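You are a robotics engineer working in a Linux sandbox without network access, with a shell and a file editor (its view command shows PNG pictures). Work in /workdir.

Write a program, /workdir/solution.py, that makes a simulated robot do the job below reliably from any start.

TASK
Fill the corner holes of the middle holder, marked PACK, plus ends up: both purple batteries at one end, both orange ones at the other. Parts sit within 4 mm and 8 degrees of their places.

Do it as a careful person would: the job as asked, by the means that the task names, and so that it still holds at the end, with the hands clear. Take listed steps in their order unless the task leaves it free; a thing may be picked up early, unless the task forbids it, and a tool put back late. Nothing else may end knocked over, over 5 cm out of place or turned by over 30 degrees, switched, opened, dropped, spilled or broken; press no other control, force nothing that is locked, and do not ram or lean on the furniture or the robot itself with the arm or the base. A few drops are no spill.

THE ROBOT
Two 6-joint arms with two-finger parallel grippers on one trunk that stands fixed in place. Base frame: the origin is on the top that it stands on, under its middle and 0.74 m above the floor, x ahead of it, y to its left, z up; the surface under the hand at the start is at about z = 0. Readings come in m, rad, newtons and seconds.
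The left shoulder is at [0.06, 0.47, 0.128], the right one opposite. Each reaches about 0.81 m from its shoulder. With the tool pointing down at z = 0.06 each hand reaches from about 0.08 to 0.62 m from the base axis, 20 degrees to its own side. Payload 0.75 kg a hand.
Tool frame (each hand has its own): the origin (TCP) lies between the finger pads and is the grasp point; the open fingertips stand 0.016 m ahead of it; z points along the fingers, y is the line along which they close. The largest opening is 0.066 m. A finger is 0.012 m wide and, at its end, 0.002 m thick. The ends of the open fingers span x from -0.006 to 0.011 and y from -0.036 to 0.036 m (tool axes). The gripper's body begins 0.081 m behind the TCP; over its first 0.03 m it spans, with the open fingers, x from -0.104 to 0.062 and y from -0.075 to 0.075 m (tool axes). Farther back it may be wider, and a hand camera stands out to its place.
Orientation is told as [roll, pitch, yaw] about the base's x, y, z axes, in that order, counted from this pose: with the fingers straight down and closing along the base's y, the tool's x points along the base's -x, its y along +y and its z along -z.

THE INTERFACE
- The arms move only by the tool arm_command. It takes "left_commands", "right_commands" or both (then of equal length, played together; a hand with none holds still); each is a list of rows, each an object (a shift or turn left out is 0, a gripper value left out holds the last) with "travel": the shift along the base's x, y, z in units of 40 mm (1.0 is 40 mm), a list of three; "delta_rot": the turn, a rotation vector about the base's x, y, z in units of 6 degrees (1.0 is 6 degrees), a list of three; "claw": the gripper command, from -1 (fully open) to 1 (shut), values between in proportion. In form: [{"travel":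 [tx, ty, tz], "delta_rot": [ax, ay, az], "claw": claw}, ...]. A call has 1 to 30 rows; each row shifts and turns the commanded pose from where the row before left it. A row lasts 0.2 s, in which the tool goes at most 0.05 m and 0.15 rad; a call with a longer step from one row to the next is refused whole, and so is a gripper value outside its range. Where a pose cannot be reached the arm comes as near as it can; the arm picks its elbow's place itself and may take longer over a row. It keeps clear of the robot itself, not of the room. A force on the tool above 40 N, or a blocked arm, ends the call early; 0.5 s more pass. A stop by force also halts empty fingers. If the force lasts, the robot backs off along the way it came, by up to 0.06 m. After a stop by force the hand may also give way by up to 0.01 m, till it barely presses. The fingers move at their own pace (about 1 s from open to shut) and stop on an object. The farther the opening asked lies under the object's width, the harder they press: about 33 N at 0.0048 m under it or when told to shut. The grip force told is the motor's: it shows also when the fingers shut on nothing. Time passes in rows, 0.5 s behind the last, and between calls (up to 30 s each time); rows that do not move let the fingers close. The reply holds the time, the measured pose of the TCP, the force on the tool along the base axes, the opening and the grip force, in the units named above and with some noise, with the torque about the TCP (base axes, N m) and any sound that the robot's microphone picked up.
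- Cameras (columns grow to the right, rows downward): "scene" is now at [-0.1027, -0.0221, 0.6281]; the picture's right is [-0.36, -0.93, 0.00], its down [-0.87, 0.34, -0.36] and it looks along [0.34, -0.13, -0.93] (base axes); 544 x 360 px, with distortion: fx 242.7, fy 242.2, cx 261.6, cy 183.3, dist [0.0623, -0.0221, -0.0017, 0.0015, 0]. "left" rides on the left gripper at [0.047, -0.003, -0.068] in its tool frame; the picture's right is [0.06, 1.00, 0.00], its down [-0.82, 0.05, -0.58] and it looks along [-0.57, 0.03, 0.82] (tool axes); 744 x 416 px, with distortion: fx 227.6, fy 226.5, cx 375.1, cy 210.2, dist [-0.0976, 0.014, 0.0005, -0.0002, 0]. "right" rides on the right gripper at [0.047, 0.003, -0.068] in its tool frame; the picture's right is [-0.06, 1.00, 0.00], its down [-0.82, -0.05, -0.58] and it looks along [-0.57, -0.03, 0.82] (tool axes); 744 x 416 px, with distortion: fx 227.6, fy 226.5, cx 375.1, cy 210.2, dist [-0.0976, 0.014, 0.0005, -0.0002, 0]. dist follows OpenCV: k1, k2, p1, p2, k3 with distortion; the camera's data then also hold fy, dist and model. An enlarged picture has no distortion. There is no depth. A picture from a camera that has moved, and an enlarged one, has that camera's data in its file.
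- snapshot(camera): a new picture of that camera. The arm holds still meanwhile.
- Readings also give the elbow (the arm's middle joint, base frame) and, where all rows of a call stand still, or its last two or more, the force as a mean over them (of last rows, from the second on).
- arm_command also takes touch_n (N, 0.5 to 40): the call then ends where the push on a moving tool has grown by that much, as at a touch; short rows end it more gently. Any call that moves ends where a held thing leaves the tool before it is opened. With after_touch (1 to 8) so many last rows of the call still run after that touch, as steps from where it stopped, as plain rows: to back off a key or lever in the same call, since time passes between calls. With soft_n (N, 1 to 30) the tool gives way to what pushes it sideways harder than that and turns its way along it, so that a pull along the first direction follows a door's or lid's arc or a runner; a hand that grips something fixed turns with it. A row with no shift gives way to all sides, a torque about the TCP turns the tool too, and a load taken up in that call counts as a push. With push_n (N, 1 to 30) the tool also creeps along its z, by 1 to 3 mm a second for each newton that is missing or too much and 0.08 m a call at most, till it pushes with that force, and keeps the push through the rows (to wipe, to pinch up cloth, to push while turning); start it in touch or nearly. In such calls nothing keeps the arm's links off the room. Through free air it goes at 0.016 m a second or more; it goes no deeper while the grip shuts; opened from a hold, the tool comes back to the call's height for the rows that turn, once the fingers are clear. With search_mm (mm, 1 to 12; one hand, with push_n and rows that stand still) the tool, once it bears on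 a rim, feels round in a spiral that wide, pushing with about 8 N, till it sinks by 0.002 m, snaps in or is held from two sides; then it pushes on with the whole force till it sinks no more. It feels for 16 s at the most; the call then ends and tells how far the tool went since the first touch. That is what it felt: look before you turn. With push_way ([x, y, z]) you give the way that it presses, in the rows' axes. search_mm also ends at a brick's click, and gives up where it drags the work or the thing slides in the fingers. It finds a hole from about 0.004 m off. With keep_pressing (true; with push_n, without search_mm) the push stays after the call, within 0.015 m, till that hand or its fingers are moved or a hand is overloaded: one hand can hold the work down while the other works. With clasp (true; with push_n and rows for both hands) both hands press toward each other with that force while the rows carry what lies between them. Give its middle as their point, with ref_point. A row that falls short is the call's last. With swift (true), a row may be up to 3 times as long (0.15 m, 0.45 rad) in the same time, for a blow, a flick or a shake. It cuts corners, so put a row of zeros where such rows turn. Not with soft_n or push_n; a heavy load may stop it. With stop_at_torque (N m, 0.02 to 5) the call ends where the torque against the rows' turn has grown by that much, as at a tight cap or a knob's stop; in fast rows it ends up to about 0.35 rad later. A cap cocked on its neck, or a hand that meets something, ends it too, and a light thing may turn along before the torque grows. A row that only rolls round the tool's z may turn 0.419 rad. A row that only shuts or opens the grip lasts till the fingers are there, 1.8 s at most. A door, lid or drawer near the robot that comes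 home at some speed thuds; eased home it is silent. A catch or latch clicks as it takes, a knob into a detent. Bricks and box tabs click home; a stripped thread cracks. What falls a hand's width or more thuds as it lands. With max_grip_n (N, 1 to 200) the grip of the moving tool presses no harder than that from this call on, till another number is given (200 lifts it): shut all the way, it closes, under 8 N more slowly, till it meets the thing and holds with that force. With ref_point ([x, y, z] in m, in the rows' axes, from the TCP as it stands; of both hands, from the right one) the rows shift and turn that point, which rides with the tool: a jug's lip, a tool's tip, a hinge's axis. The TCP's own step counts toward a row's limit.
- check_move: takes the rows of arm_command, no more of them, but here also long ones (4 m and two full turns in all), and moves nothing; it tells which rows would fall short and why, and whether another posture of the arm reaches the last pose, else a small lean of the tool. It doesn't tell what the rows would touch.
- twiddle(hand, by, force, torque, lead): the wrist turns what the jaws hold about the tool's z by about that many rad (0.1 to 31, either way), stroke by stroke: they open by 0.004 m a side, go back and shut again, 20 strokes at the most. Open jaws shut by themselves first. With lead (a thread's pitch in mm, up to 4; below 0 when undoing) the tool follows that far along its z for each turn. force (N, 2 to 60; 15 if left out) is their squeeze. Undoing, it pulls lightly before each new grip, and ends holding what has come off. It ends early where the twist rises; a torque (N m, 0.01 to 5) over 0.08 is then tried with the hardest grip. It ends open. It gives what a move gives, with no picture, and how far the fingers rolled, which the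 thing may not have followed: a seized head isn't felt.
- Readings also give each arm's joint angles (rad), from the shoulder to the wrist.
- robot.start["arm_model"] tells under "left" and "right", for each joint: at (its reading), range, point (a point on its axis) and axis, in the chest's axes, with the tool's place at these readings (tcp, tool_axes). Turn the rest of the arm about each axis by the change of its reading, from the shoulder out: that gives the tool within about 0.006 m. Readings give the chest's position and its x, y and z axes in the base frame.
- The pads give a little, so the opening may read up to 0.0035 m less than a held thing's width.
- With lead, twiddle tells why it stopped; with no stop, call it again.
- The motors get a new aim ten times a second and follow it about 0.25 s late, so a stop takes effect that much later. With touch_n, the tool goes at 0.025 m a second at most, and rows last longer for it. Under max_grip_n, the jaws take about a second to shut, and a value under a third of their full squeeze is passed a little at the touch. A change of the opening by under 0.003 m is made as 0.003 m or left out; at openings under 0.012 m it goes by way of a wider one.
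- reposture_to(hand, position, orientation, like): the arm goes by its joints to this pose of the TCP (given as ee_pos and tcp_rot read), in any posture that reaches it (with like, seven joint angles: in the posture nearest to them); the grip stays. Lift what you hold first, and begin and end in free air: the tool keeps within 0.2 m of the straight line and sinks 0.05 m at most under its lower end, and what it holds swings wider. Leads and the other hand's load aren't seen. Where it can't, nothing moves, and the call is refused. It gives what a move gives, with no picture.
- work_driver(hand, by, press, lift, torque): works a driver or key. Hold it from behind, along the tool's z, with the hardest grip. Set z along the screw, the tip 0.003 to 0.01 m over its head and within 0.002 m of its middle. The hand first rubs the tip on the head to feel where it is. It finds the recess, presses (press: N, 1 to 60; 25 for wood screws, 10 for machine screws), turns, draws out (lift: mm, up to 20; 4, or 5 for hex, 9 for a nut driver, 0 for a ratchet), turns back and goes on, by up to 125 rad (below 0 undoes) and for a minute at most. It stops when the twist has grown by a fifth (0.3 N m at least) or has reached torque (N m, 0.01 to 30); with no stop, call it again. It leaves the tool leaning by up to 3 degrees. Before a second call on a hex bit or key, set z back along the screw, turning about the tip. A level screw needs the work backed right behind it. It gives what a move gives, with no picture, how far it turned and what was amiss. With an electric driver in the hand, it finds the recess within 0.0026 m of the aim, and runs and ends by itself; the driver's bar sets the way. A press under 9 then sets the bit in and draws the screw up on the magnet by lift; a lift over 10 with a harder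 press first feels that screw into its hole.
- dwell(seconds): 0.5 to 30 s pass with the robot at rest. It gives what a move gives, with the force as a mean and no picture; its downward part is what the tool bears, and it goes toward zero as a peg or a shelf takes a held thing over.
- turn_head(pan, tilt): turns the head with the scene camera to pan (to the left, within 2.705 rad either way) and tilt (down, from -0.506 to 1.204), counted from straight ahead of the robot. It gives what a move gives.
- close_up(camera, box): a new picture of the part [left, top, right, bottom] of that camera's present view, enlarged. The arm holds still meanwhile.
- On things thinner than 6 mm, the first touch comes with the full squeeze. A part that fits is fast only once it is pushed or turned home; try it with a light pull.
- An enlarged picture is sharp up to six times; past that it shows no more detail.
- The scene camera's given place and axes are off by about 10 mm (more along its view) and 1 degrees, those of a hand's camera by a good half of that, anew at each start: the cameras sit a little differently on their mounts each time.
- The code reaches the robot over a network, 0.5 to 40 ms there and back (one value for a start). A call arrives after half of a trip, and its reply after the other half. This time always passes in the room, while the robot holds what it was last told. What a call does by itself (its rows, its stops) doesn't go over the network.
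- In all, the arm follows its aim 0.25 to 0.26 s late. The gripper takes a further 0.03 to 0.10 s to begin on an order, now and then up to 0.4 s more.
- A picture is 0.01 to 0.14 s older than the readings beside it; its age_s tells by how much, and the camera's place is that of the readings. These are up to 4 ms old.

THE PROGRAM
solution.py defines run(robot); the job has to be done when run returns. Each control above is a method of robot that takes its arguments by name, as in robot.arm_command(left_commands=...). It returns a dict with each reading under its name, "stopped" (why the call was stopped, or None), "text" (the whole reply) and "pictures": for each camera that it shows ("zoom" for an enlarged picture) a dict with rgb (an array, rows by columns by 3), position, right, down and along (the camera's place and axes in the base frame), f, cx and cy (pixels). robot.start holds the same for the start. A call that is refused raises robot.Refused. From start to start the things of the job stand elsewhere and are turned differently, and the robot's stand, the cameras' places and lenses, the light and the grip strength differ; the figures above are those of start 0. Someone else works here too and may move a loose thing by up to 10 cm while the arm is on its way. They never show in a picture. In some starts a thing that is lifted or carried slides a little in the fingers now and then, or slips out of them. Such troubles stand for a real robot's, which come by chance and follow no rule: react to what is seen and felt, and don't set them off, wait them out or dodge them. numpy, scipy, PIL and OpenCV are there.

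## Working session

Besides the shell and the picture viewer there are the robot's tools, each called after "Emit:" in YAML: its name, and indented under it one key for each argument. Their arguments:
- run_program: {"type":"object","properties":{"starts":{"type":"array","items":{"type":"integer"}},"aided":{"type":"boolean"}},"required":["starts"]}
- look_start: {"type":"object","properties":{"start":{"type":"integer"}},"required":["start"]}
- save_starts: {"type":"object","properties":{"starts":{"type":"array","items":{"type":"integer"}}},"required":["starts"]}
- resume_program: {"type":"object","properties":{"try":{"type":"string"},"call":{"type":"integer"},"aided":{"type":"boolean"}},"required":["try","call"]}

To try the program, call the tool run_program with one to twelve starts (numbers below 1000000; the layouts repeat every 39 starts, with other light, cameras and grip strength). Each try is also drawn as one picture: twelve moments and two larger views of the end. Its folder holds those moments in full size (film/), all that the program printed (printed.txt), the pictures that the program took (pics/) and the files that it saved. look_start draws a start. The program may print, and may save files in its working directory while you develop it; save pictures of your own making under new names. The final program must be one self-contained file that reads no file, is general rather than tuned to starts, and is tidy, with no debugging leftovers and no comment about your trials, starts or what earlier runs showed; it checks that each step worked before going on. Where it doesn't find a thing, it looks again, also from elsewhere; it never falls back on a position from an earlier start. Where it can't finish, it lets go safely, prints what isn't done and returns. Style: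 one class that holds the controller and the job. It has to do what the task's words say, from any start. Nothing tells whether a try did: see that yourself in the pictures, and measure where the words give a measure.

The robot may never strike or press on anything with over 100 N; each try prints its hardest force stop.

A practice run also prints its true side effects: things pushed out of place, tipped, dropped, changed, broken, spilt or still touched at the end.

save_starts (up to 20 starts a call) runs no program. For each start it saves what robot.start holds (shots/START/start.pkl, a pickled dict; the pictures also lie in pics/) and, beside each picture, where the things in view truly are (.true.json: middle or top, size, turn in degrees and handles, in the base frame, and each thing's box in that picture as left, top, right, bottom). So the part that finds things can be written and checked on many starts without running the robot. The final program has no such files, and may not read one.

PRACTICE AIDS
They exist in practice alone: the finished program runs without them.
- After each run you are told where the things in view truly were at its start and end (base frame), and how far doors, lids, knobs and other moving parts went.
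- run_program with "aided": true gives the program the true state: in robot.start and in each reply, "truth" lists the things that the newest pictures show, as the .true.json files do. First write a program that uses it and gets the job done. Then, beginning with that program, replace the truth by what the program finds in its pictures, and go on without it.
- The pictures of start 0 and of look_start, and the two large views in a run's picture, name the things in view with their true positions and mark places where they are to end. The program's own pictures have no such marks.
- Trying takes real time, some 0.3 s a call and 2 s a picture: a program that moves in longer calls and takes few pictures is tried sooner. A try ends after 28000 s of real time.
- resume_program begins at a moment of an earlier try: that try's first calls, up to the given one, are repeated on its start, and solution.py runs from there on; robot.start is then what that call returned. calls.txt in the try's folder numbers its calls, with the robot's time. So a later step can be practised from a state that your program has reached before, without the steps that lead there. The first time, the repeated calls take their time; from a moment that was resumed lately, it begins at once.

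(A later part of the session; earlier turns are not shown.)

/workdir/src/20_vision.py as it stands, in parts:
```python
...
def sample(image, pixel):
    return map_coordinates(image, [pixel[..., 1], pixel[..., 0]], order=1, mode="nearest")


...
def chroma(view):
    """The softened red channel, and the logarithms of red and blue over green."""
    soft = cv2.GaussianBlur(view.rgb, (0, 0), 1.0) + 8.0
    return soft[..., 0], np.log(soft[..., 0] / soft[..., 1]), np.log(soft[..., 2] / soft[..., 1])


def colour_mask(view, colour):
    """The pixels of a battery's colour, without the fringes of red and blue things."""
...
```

View /tmp/m.png

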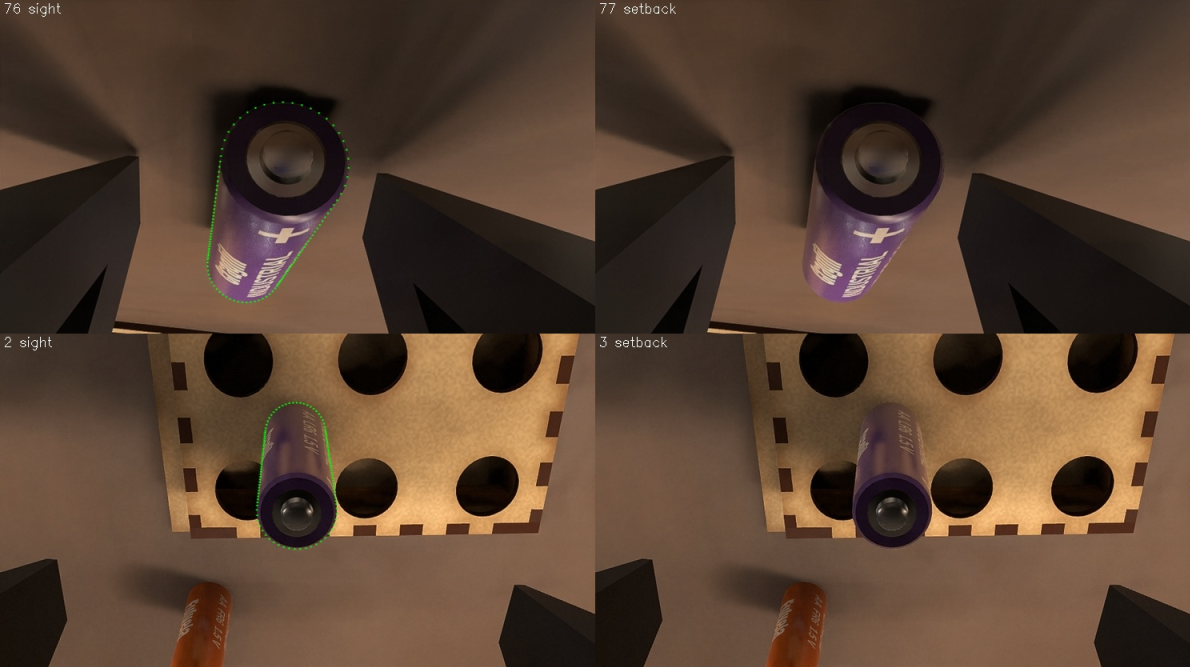

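```bash
cd /workdir && cat > /tmp/a.py <<'E'
exec(open('dev/off.py').read())
im=cv2.imread('runs/023_start33/dbg_003.jpg')[...,::-1].astype(np.float32)
v=SimpleNamespace(rgb=im); level,red,blue=chroma(v)
c=np.array([(892-595)/.8,(511-333)/.8]); a=np.linspace(0,6.28,9)[:-1]
p=c+36*np.c_[np.cos(a),np.sin(a)]
for q in (level,red,blue,np.float32(colour_mask(v,'purple'))): print(sample(q,p))
p=c+22*np.c_[np.cos(a),np.sin(a)]
for q in (level,red,blue): print('metal',sample(q,p))
E
python3 /tmp/a.py
```

```text
[34.53 35.41 30.08 31.95 31.91 31.49 31.89 31.91]
[0.48 0.42 0.5  0.42 0.47 0.48 0.48 0.47]
[0.52 0.46 0.44 0.44 0.5  0.54 0.53 0.47]
[0.   0.73 0.   0.   0.   0.   0.   0.  ]
metal [41.27 65.44 75.01 70.13 49.97 21.05 13.63 17.08]
metal [0.2  0.14 0.13 0.13 0.11 0.14 0.03 0.11]
metal [-0.19 -0.16 -0.13 -0.12 -0.1  -0.23 -0.17 -0.18]
```

```bash
cd /workdir && cat build.sh && wc -l src/*.py && cat src/10_base.py src/20_vision.py
```

```text
#!/bin/bash
cd /workdir
if [ -n "$1" ]; then cat $(ls src/*.py | grep -v 90_) dev/devlog.py "$@" > solution.py; else cat src/*.py > solution.py; fi
python3 -m py_compile solution.py && wc -l solution.py
   80 src/10_base.py
  521 src/20_vision.py
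  112 src/25_arm.py
  298 src/30_control.py
  560 src/40_job.py
    4 src/90_run.py
 1575 total
"""Stand two purple and two orange AA batteries in the corner holes of the PACK holder.

The head camera finds the things. The hand cameras, calibrated on the fingertips, measure the
battery and the holder against the fingers, because the motors' readings are too coarse for
holes with half a millimetre of play. Lengths are in metres, angles in radians.
"""
from itertools import product
from types import SimpleNamespace

import cv2
import numpy as np
from scipy.ndimage import map_coordinates
from scipy.spatial.transform import Rotation

UP = np.array([0.0, 0.0, 1.0])
FINGERS_DOWN = np.diag([-1.0, 1.0, -1.0])

# An AA battery, measured from its minus end.
COLOURS = ("purple", "orange")
RADIUS = 0.0071
LENGTH = 0.0505
BODY = (0.0005, 0.0479)
SHOULDER = 0.04865
CAP_RADIUS = {"plus": 0.00447, "minus": 0.0062}

# A holder: x runs along its length, the origin lies on the table under its middle.
TOP = 0.030
FLOOR = 0.003
TOP_HALF = np.array([0.045, 0.0275])
BASE_HALF = np.array([0.055, 0.0375])
HOLE_RADIUS = 0.0076
HOLES = np.array([[x, y, TOP] for x in (-0.03, 0.0, 0.03) for y in (-0.015, 0.015)])
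CORNERS = (0, 1, 4, 5)

TIP_AHEAD = 0.016
PADS_AHEAD = 0.010
TABLE_RGB = np.array([110.0, 80.0, 60.0], np.float32)


# ---------------------------------------------------------------- geometry

def unit(v):
    return v / np.linalg.norm(v, axis=-1, keepdims=True)


def turn(rotvec):
    return cv2.Rodrigues(np.asarray(rotvec, float))[0]


def rotvec_of(matrix):
    return Rotation.from_matrix(matrix).as_rotvec()


def swing(a, b):
    """The shortest rotation vector that takes direction a to direction b."""
    cross = np.cross(a, b)
    size = np.linalg.norm(cross)
    return cross / max(size, 1e-12) * np.arctan2(size, np.dot(a, b))


def wrap(angle, period=2 * np.pi):
    return (angle + period / 2) % period - period / 2


def heading(angle):
    return np.array([np.cos(angle), np.sin(angle), 0.0])


def bearing(way):
    return np.arctan2(way[1], way[0])


def holder_to_base(holder, points):
    return np.asarray(points) @ turn(holder.yaw * UP).T + np.r_[holder.xy, 0.0]


def base_to_holder(holder, points):
    return (np.asarray(points) - np.r_[holder.xy, 0.0]) @ turn(holder.yaw * UP)


# ---------------------------------------------------------------- pictures

def camera_axes(picture):
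    return Rotation.from_matrix([picture[key] for key in ("right", "down", "along")]).as_matrix()


def moved(view, rotation=None, shift=0.0, about=None):
    """The same picture, its camera turned about a point and shifted."""
    rotation = np.eye(3) if rotation is None else rotation
    about = view.eye if about is None else about
    return SimpleNamespace(**{**vars(view), "axes": view.axes @ rotation.T,
                              "eye": about + rotation @ (view.eye - about) + shift})


def pixels(view, points):
    q = (np.asarray(points) - view.eye) @ view.axes.T
    return q[..., :2] / np.maximum(q[..., 2:], 1e-3) * view.f + view.centre


def on_level(view, pixel, z):
    """Where the rays through these pixels meet the level z."""
    xy = (np.asarray(pixel, float) - view.centre) / view.f
    ray = np.concatenate([xy, np.ones_like(xy[..., :1])], -1) @ view.axes
    return view.eye + ray * (z - view.eye[2]) / np.minimum(ray[..., 2:], -1e-3)


def metres_per_pixel(view, point):
    return max((point - view.eye) @ view.axes[2], 0.01) / view.f


def sample(image, pixel):
    return map_coordinates(image, [pixel[..., 1], pixel[..., 0]], order=1, mode="nearest")


def in_picture(view, pixel, margin=0.0):
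    size = np.array(view.rgb.shape[1::-1])
    return np.all((pixel >= margin) & (pixel <= size - 1 - margin), axis=-1)


def covered_by(view, covers):
    """The pixels on and next to the covers, each given as the corners of a convex body."""
    covered = np.zeros(view.rgb.shape[:2], np.uint8)
    for corners in covers:
        cv2.fillConvexPoly(covered, cv2.convexHull(np.int32(np.clip(pixels(view, corners), -2e4, 2e4))), 1)
    return cv2.dilate(covered, np.ones((9, 9)))


def in_sight(view, points, covers):
    where = pixels(view, points)
    return in_picture(view, where, 3.0) & (sample(covered_by(view, covers), where) == 0)


def plan_view(tiles, low, high, cell):
    """Pictures from one place, joined into one that looks straight down on a part of the table."""
    eye, size = tiles[0].eye, np.int32((high - low) / cell)[::-1]
    plan = SimpleNamespace(eye=eye, f=eye[2] / cell, centre=((high - eye[:2]) / cell)[::-1],
                           axes=np.array([[0.0, -1.0, 0.0], [-1.0, 0.0, 0.0], [0.0, 0.0, -1.0]]),
                           rgb=np.zeros((size[1], size[0], 3), np.float32))
    table = on_level(plan, np.stack(np.meshgrid(np.arange(size[0]), np.arange(size[1])), -1), 0.0)
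    for tile in tiles:
        where = pixels(tile, table).astype(np.float32)
        shown = in_picture(tile, where, -1.0)
        plan.rgb[shown] = cv2.remap(tile.rgb, where, None, cv2.INTER_LINEAR, borderMode=cv2.BORDER_REPLICATE)[shown]
    return plan


def brightness(view):
    return (view.rgb[..., 0] + view.rgb[..., 1]) / 2


def colour_field(view, colour):
    """High on a battery of this colour, near zero on table, wood and fingers."""
    channel = 0 if colour == "orange" else 2
    return view.rgb[..., channel] - view.rgb[..., 1] * TABLE_RGB[channel] / TABLE_RGB[1]


def chroma(view):
    """The softened red channel, and the logarithms of red and blue over green."""
    soft = cv2.GaussianBlur(view.rgb, (0, 0), 1.0) + 8.0
    return soft[..., 0], np.log(soft[..., 0] / soft[..., 1]), np.log(soft[..., 2] / soft[..., 1])


def colour_mask(view, colour):
    """The pixels of a battery's colour, without the fringes of red and blue things."""
    level, red, blue = chroma(view)
    if colour == "orange":
        mask = (red > 0.62) | ((red > 0.38) & (red + blue > -0.06) & (level > 85))
        mask &= blue < -0.15
    else:
        mask = (red + blue > 0.14) & (red > 0.19) & (blue > -0.22) & (red < 0.7)
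    foreign = np.uint8((blue - red > 0.2) | ((red > 0.85) & (red + blue > 0.6)))
    foreign = cv2.dilate(cv2.morphologyEx(foreign, cv2.MORPH_OPEN, np.ones((5, 5))), np.ones((21, 21)))
    return mask & (level > 35) & (foreign == 0)


def clutter(plan):
    """The places in a plan view that do not show bare table."""
    level, red, blue = chroma(plan)
    bare = (abs(red - 0.29) < 0.1) & (abs(blue + 0.25) < 0.13) & (level > 50)
    rows, columns = np.nonzero(cv2.morphologyEx(np.uint8(~bare), cv2.MORPH_OPEN, np.ones((7, 7)))[::16, ::16])
    return on_level(plan, 16 * np.c_[columns, rows], 0.0)[:, :2]


def edge_frame(view, segments):
    """Middles and unit normals, in pixels, of short 3-D segments."""
    ends = pixels(view, segments)
    along = ends[:, 1] - ends[:, 0]
    along /= np.maximum(np.linalg.norm(along, axis=1, keepdims=True), 1e-9)
    return ends.mean(1), np.c_[-along[:, 1], along[:, 0]]


def best_shift(view, field, segments, reach):
    """The shift in pixels that lays an outline best on the rising edges of a field."""
    middle, normal = edge_frame(view, segments)
    step = max(reach / 20, 1.0)
    soft = cv2.GaussianBlur(field, (0, 0), step)
    grid = np.arange(-reach, reach + step, step)
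    shifts = np.stack(np.meshgrid(grid, grid), -1).reshape(-1, 1, 2)
    rise = sample(soft, middle + shifts + step * normal) - sample(soft, middle + shifts - step * normal)
    return shifts[np.argmax((np.sign(rise) * np.sqrt(abs(rise))).sum(1)), 0]


def fit_outline(field, model, start, sigma, reaches, contrast, prior=None):
    """Fit the parameters of model(x) -> (view, segments) to the edges of a field.

    The field rises to the right of each segment. Each round looks for edges within one of
    `reaches` (pixels). Returns the parameters and which segments lie on an edge.
    """
    field = cv2.GaussianBlur(field, (0, 0), 1.0)
    x, sigma = np.array(start, float), np.asarray(sigma, float)
    prior = x.copy() if prior is None else np.asarray(prior, float)
    for reach in np.maximum(reaches, 2.5):
        view, segments = model(x)
        middle, normal = edge_frame(view, segments)
        steps = np.arange(-reach - 1.5, reach + 1.6, 0.5)
        profile = sample(field, middle[:, None] + steps[:, None] * normal[:, None])
        rise = profile[:, 6:] - profile[:, :-6]
        steps = steps[3:-3]
        best = np.argmax(rise * np.exp(-0.7 * (steps / reach) ** 2), axis=1)
        rows = np.arange(len(best))
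        for _ in range(4):
            best = np.clip(best, 1, len(steps) - 2)
            best = best + np.argmax(rise[rows[:, None], best[:, None] + [-1, 0, 1]], axis=1) - 1
        best = np.clip(best, 1, len(steps) - 2)
        before, peak, after = (rise[rows, best + k] for k in (-1, 0, 1))
        fine = 0.25 * (before - after) / np.minimum(before - 2 * peak + after, -1e-6)
        target = middle + (steps[best] + np.clip(fine, -0.5, 0.5))[:, None] * normal
        found = (peak > contrast) & in_picture(view, target, 2.0)
        spread = max(reach / 4, 0.5)

        def misses(values):
            return np.sum((edge_frame(*model(values))[0] - target) * normal, axis=1)

        miss = misses(x)
        slopes = np.stack([misses(x + 1e-3 * d) - miss for d in np.diag(sigma)], 1) * 1e3
        change = np.zeros(len(x))
        for _ in range(8):
            weight = found / (1 + ((miss + slopes @ change) / spread) ** 2) ** 2 / spread ** 2 * 0.3
            change = -np.linalg.solve(slopes.T @ (slopes * weight[:, None]) + np.eye(len(x)),
                                      slopes.T @ (weight * miss) + (x - prior) / sigma)
        x = x + change * sigma
    return x, found & (abs(misses(x)) < 2 * spread)


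def chain(points, step=None):
    """A line through the points, as segments no longer than step."""
    points = np.asarray(points, float)
    if step:
        parts = [np.linspace(a, b, int(np.ceil(np.linalg.norm(b - a) / step)), endpoint=False)
                 for a, b in zip(points, points[1:])]
        points = np.vstack(parts + [points[-1:]])
    return np.stack([points[:-1], points[1:]], 1)


# ---------------------------------------------------------------- fingers

def finger_outline(opening):
    """The edges of both fingertips as the hand camera sees them, in the tool frame."""
    near, far = np.array([0.005, opening / 2, TIP_AHEAD]), np.array([-0.005, opening / 2, TIP_AHEAD])
    outer = near + [0.0, 0.0014, 0.0]
    right = np.vstack([chain([outer, outer + 0.016 * np.array([0.21, 0.436, -1.0])], 0.0006)[2:],
                       chain([far, near], 0.0004)[3:-3],
                       chain([far + 0.016 * np.array([-0.348, 0.1, -1.0]), far], 0.0006)[:-2]])
    return np.vstack([right[:, ::-1], right * [1, -1, 1]])


def fit_mount(view, opening):
    """How far the hand camera truly sits from its given place; view is in the tool frame."""
    outline, field = finger_outline(opening), brightness(view)
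    fits = []
    for ahead in np.linspace(-0.02, 0.02, 5):
        tried = moved(view, shift=ahead * view.axes[2])
        scale = metres_per_pixel(tried, TIP_AHEAD * UP)
        shift = best_shift(tried, field, outline, 0.02 / scale)
        fits.append(fit_outline(field, lambda x: (moved(view, turn(x[3] * view.axes[2]), x[:3]), outline),
                                np.r_[np.r_[-shift * scale, ahead] @ view.axes, 0.0], [0.005] * 3 + [0.01],
                                np.array([4, 3, 2, 1, 0.6, 0.4]) * 1e-3 / scale, 6.0))
    x, on_edge = max(fits, key=lambda fit: fit[1].mean())
    return turn(x[3] * view.axes[2]), x[:3], on_edge.mean()


# ---------------------------------------------------------------- holders

def holder_marks():
    """The dark finger joints round a holder's top, as (low corner, high corner)."""
    marks = []
    for axis, spans in enumerate(([(-3, 3), (9, 15), (21, 27), (33, 45)], [(-3, 3), (9, 15), (21.2, 27.5)])):
        for low, high in spans + [(-high, -low) for low, high in spans[1:]]:
            for side in (-1, 1):
                across = sorted([side * TOP_HALF[1 - axis], side * (TOP_HALF[1 - axis] - 0.003)])
                box = np.array([[low * 1e-3, across[0]], [high * 1e-3, across[1]]])
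                marks.append(box[:, ::-1] if axis else box)
    return np.array(marks)


def is_wood(xy):
    """Which points of a holder's top show light wood."""
    marks, xy = holder_marks(), xy[..., None, :]
    return (np.all(abs(xy[..., 0, :]) < TOP_HALF, -1)
            & np.all(np.linalg.norm(xy - HOLES[:, :2], axis=-1) > HOLE_RADIUS, -1)
            & ~np.any(np.all((xy > marks[:, 0]) & (xy < marks[:, 1]), -1), -1))


def holder_outline():
    """The rims of the holes and the edges between finger joints and light wood."""
    angles = np.linspace(0, 2 * np.pi, 41)
    ring = HOLE_RADIUS * np.c_[np.cos(angles), np.sin(angles), 0 * angles]
    parts = [chain(hole + ring) for hole in HOLES]
    for (x0, y0), (x1, y1) in holder_marks():
        corners = [[x, y, TOP] for x, y in ((x0, y0), (x1, y0), (x1, y1), (x0, y1), (x0, y0))]
        for side in chain(corners):
            inset = unit(side[1] - side[0]) * 0.0006
            parts.append(chain([side[0] + inset, side[1] - inset], 0.0013))
    segments = np.vstack(parts)
    outward = unit(np.cross(segments[:, 1] - segments[:, 0], UP))
    return segments[is_wood((segments.mean(1) + 0.0005 * outward)[:, :2])]


HOLDER_OUTLINE = holder_outline()


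def seek_holders(view, middle, reach, least=0.5):
    """Holders within reach of a point, best first, by matching their tops in a plan view."""
    cell = 0.0015
    half = np.ceil((np.asarray(reach) + 0.06) / cell * np.ones(2)).astype(int)
    grid = np.stack(np.meshgrid(np.arange(-half[0], half[0] + 1), np.arange(-half[1], half[1] + 1)), -1)
    places = grid * cell + middle[:2]
    where = pixels(view, np.dstack([places, np.full(places.shape[:2], TOP)])).astype(np.float32)
    blur = max(0.5 * cell / metres_per_pixel(view, np.r_[middle[:2], TOP]), 0.5)
    plan = cv2.remap(cv2.GaussianBlur(np.sqrt(brightness(view)), (0, 0), blur), where, None,
                     cv2.INTER_LINEAR, borderValue=float(np.sqrt(TABLE_RGB[:2].mean())))
    plan = cv2.GaussianBlur(plan, (0, 0), 0.8) - cv2.GaussianBlur(plan, (0, 0), 7.0)
    local = np.stack(np.meshgrid(*[np.arange(-36, 37) * cell] * 2), -1)
    inside = np.all(abs(local) < TOP_HALF, -1).astype(np.float32)
    pattern = cv2.GaussianBlur(is_wood(local).astype(np.float32), (0, 0), 1.0)
    yaws, scores = np.radians(np.arange(0, 180, 6)), []
    for yaw in yaws:
        spin = cv2.getRotationMatrix2D((36, 36), -np.degrees(yaw), 1.0)
        shape, mask = (cv2.warpAffine(image, spin, (73, 73)) for image in (pattern, inside))
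        shape = (shape - (shape * mask).sum() / mask.sum()) * mask
        energy = cv2.matchTemplate(plan * plan, mask, cv2.TM_CCORR) + 0.3 * mask.sum()
        scores.append(cv2.matchTemplate(plan, shape, cv2.TM_CCORR) / np.sqrt(energy * (shape ** 2).sum()))
    score, which = np.max(scores, 0), np.argmax(scores, 0)
    holders = []
    while score.max() > least and len(holders) < 5:
        row, column = np.unravel_index(np.argmax(score), score.shape)
        holders.append(SimpleNamespace(xy=places[row + 36, column + 36], yaw=yaws[which[row, column]],
                                       score=score[row, column]))
        cv2.circle(score, (int(column), int(row)), int(0.07 / cell), 0, -1)
    return holders


def levelled(view, x, about):
    """The view with its lean (x[0], x[1]) and height (x[2]) put right."""
    return moved(view, turn([x[0], x[1], 0.0]), x[2] * UP, about)


def fit_holder(view, guess, doubt, reach, covers):
    """The holder near a guess. As it stands level, it also tells the camera's lean and height."""
    about = np.r_[guess.xy, TOP]
    shown = in_sight(view, holder_to_base(guess, HOLDER_OUTLINE[:, 0]), covers)
    if shown.mean() < 0.12:
        return SimpleNamespace(score=0.0)

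    def model(x):
        return levelled(view, x, about), holder_to_base(SimpleNamespace(xy=x[3:5], yaw=x[5]), HOLDER_OUTLINE[shown])

    scale = metres_per_pixel(view, about)
    reaches = np.geomspace(reach, 0.0005, 7) / scale
    x, on_edge = fit_outline(brightness(view), model, np.r_[0, 0, 0, guess.xy, guess.yaw],
                             [doubt[0], doubt[0], doubt[1], 0.01, 0.01, 0.1], reaches, 10.0)
    score = on_edge.sum() / max(len(on_edge), 0.3 * len(shown))
    return SimpleNamespace(xy=x[3:5], yaw=x[5], score=score, view=levelled(view, x, about))


# ---------------------------------------------------------------- batteries

def new_battery(colour, foot, axis, hidden=0.0, **more):
    """A battery: the middle of its minus end, the way to its plus end, and its length within a hole."""
    return SimpleNamespace(colour=colour, foot=foot, axis=axis, hidden=hidden, **more)


def middle_of(battery):
    return battery.foot + LENGTH / 2 * battery.axis


def ends_of(battery):
    return np.array([battery.foot, battery.foot + LENGTH * battery.axis])


def is_upright(battery):
    return battery.axis[2] > 0.7


def nearest(batteries, battery, within):
    """Of these batteries, the one of the same colour that is nearest to the given one, or None."""
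    def apart(other):
        return np.linalg.norm((middle_of(other) - middle_of(battery))[:2])

    return min((other for other in batteries if other.colour == battery.colour and apart(other) < within),
               key=apart, default=None)


def circle(middle, axis, radius, angles, first):
    return middle + radius * (np.outer(np.cos(angles), first) + np.outer(np.sin(angles), np.cross(axis, first)))


def ring(middle, axis, radius):
    return circle(middle, axis, radius, np.linspace(0, 2 * np.pi, 49), unit(np.cross(axis, [0.5, 0.6, 0.62])))


def body_of(battery):
    """Points round the part of a battery that is not within a hole."""
    return np.vstack([ring(battery.foot + along * battery.axis, battery.axis, RADIUS)
                      for along in (battery.hidden, LENGTH)])


def battery_outline(eye, foot, axis, hidden=0.0):
    """The outline of a battery's coloured wrap; its first `hidden` metres are inside a hole."""
    ends = [foot + max(BODY[0], hidden) * axis, foot + BODY[1] * axis]
    aside = (eye - foot) - ((eye - foot) @ axis) * axis + 1e-9
    graze = np.arccos(min(RADIUS / np.linalg.norm(aside), 0.98))
    near, far = np.linspace(graze, -graze, 25), np.linspace(graze, 2 * np.pi - graze, 25)
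    low = circle(ends[0], axis, RADIUS, near, unit(aside))
    high = circle(ends[1], axis, RADIUS, far if (eye - ends[1]) @ axis > 0 else near, unit(aside))[::-1]
    return np.vstack([chain(low), chain(np.linspace(low[-1], high[0], 33)),
                      chain(high), chain(np.linspace(high[-1], low[0], 33))])


def cap_outline(foot, axis):
    """The rim of the bare metal round the plus nub."""
    return chain(ring(foot + SHOULDER * axis, axis, CAP_RADIUS["plus"]))


def end_face(view, battery, end):
    """Middle of an end of the battery, and how squarely it faces the camera."""
    middle = battery.foot + (SHOULDER if end == "plus" else 0.0) * battery.axis
    return middle, unit(view.eye - middle) @ battery.axis * (1 if end == "plus" else -1)


def silhouette(view, battery, corner, size):
    """A square part of the picture positive on the battery's coloured wrap, negative on its metal."""
    drawn = np.zeros((size, size), np.float32)

    def fill(points, value):
        cv2.fillPoly(drawn, [np.int32((pixels(view, points) - corner) * 16)], value, shift=4)

    fill(battery_outline(view.eye, battery.foot, battery.axis, battery.hidden)[:, 0], 1.0)
    for end, radius in CAP_RADIUS.items():
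        middle, facing = end_face(view, battery, end)
        if facing > 0:
            fill(ring(middle, battery.axis, radius), 0.0)
            fill(ring(middle, battery.axis, 0.55 * radius), -3.0)
    return drawn


def share_of(view, colour, points):
    """How many of these points show the colour."""
    return sample(np.float32(colour_mask(view, colour)), pixels(view, points)).mean()


def shows_plus(battery):
    """Whether a fitted battery's plus end is where it is taken to be: only there colour rings the cap."""
    middle, facing = end_face(battery.view, battery, "plus")
    return facing > 0.3 and share_of(battery.view, battery.colour, ring(middle, battery.axis, 0.0053)) > 0.55


def resting_poses(view, pixel, colour):
    """The ways in which a battery whose middle shows at this pixel may rest."""
    middle = on_level(view, pixel, (TOP + FLOOR + LENGTH) / 2)
    yield new_battery(colour, np.r_[middle[:2], FLOOR], UP, TOP - FLOOR)
    for level in (0.0, TOP):
        for axis in [UP] + [heading(angle) for angle in np.radians(np.arange(0, 180, 10))]:
            middle = on_level(view, pixel, level + (LENGTH / 2 if axis is UP else RADIUS))
            yield new_battery(colour, middle - LENGTH / 2 * axis, axis)


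def look_alikes(view, battery):
    """The standing batteries whose plus ends would show just where this one's does."""
    pixel = pixels(view, ends_of(battery)[1])
    return [new_battery(battery.colour, on_level(view, pixel, level + LENGTH) - LENGTH * UP, UP, hidden)
            for level, hidden in ((0.0, 0.0), (FLOOR, TOP - FLOOR), (TOP, 0.0))]


def is_borne(battery, holders):
    """Whether the table or the holders would bear the battery where it is."""
    places = [base_to_holder(holder, middle_of(battery))[:2] for holder in holders]
    if battery.hidden:
        return any(np.linalg.norm(place - HOLES[:, :2], axis=1).min() < 0.007 for place in places)
    return any(np.all(abs(place) < TOP_HALF) for place in places) == (battery.foot[2] > TOP / 2)


def explain_patch(view, mask, pixel, colour, holders):
    """The resting battery that best explains the mask round a pixel, and the pixels that it covers."""
    half = int(np.clip(0.05 / metres_per_pixel(view, on_level(view, pixel, 0.04)), 8, 200))
    corner, slide = np.int32(pixel) - half, half // 2
    evidence = cv2.warpAffine(2 * mask - 0.7, np.c_[np.eye(2), slide - corner], (2 * (half + slide),) * 2)
    tried = []
    for battery in resting_poses(view, pixel, colour):
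        shape = silhouette(view, battery, corner, 2 * half)
        _, gain, _, at = cv2.minMaxLoc(cv2.matchTemplate(evidence, shape, cv2.TM_CCORR))
        shift, middle = np.array(at) - slide, middle_of(battery)
        battery.foot = battery.foot + on_level(view, pixels(view, middle) + shift, middle[2]) - middle
        battery.score = gain / (1.3 * (shape > 0).sum() + 2.1 * (shape < 0).sum() + 1)
        merit = gain * max(battery.score, 0.0) ** 0.7 * (1.0 if is_borne(battery, holders) else 0.8)
        tried.append((merit, battery, shape, corner + shift))
    _, battery, shape, corner = max(tried, key=lambda entry: entry[0])
    covered = cv2.dilate(np.float32(shape != 0), np.ones((half // 12 * 2 + 1,) * 2))
    return battery, cv2.warpAffine(covered, np.c_[np.eye(2), corner], mask.shape[::-1]) > 0


def find_batteries(view, holders, known):
    """The resting batteries, other than the known ones, that the coloured patches of a picture show."""
    found, unknown = [], covered_by(view, [body_of(battery) for battery in known]) == 0
    for colour in COLOURS:
        mask = cv2.morphologyEx(np.uint8(colour_mask(view, colour) & unknown), cv2.MORPH_CLOSE, np.ones((3, 3)))
        mask = np.float32(cv2.morphologyEx(mask, cv2.MORPH_OPEN, np.ones((3, 3))))
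        for _ in range(6):
            count, labels, stats, centres = cv2.connectedComponentsWithStats(np.uint8(mask))
            if count < 2:
                break
            patch = 1 + np.argmax(stats[1:, cv2.CC_STAT_AREA])
            battery, covered = explain_patch(view, mask, centres[patch], colour, holders)
            if battery.score > 0.33 and stats[patch, cv2.CC_STAT_AREA] < 2.5 * covered.sum():
                found.append(battery)
                mask[covered] = 0
            else:
                mask[labels == patch] = 0
    return found


def fit_battery(view, guess, doubt, reach):
    """The resting battery near a guess, with the camera's lean and height that it tells."""
    about = guess.foot + LENGTH / 2 * guess.axis
    capped = end_face(view, guess, "plus")[1] > 0.55

    def place(x):
        axis = turn(x[5] * UP) @ guess.axis
        return about + [x[3], x[4], 0.0] - LENGTH / 2 * axis, axis

    def model(x):
        seen_from = levelled(view, x, about)
        outline = battery_outline(seen_from.eye, *place(x), guess.hidden)
        return seen_from, np.vstack([outline, cap_outline(*place(x))]) if capped else outline

    reaches = np.geomspace(reach, 0.0005, 7) / metres_per_pixel(view, about)
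    x, on_edge = fit_outline(colour_field(view, guess.colour), model, np.zeros(6),
                             [doubt[0], doubt[0], doubt[1], 0.01, 0.01, 0.2], reaches, 6.0)
    return new_battery(guess.colour, *place(x), guess.hidden, score=on_edge.mean(), raised=x[2],
                       view=levelled(view, x, about))


def turned_on_table(battery, angle):
    axis = turn(angle * UP) @ battery.axis
    return new_battery(battery.colour, middle_of(battery) - LENGTH / 2 * axis, axis, battery.hidden)


def seek_battery(view, guess, reach, either_way):
    """As fit_battery, for a guess that is up to `reach` off and, if it lies, askew or the wrong way round."""
    field, fits = colour_field(view, guess.colour), []
    angles = [0] if is_upright(guess) else [0, -12, 12] + [180, 168, 192] * either_way
    for angle, raised in product(np.radians(angles), (0.0, -0.015, 0.015)):
        seen_from, tried = moved(view, shift=raised * UP), turned_on_table(guess, angle)
        for within in (reach, 0.006):
            middle = middle_of(tried)
            outline = battery_outline(seen_from.eye, tried.foot, tried.axis, tried.hidden)
            shift = best_shift(seen_from, field, outline, within / metres_per_pixel(seen_from, middle))
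            tried.foot = tried.foot + on_level(seen_from, pixels(seen_from, middle) + shift, middle[2]) - middle
        fits.append(fit_battery(seen_from, tried, (0.1, 0.015), 0.014))
    return max(fits, key=lambda fit: fit.score + 0.08 * shows_plus(fit))


def shifted_in_pads(held, slid, swung):
    """A held battery after it has slid along its axis and swung between the pads (tool frame)."""
    pads, spin = PADS_AHEAD * UP, turn([0.0, swung, 0.0])
    return new_battery(held.colour, pads + spin @ (held.foot - slid * held.axis - pads), spin @ held.axis)


def fit_held(view, guess, reach, hidden=0.0):
    """The battery in the fingers; view and guess are in the tool frame."""
    sideways = unit(np.cross([0.0, 1.0, 0.0], guess.axis))
    capped = end_face(view, guess, "plus")[1] > 0.55

    def place(x):
        battery = shifted_in_pads(guess, x[0], x[1])
        axis = turn(x[4] * sideways) @ battery.axis
        return middle_of(battery) + x[2] * sideways + [0.0, x[3], 0.0] - LENGTH / 2 * axis, axis

    def outline(x):
        segments = battery_outline(view.eye, *place(x), hidden)
        return np.vstack([segments, cap_outline(*place(x))]) if capped else segments

    points = outline(np.zeros(5))[:, 0]
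    shaded = (abs(points[:, 1]) > 0.0052) & (points[:, 2] < TIP_AHEAD + 0.001) & (abs(points[:, 0]) < 0.013)
    used = ~shaded & ((points - guess.foot) @ guess.axis > hidden + 1e-4)
    reaches = np.geomspace(reach, 0.0006, 7) / metres_per_pixel(view, guess.foot)
    x, on_edge = fit_outline(colour_field(view, guess.colour), lambda x: (view, outline(x)[used]), np.zeros(5),
                             [reach, 30 * reach, 0.2 * reach, 0.0004, 0.015], reaches, 3.0)
    return new_battery(guess.colour, *place(x), hidden, score=on_edge.mean(), view=view)
```

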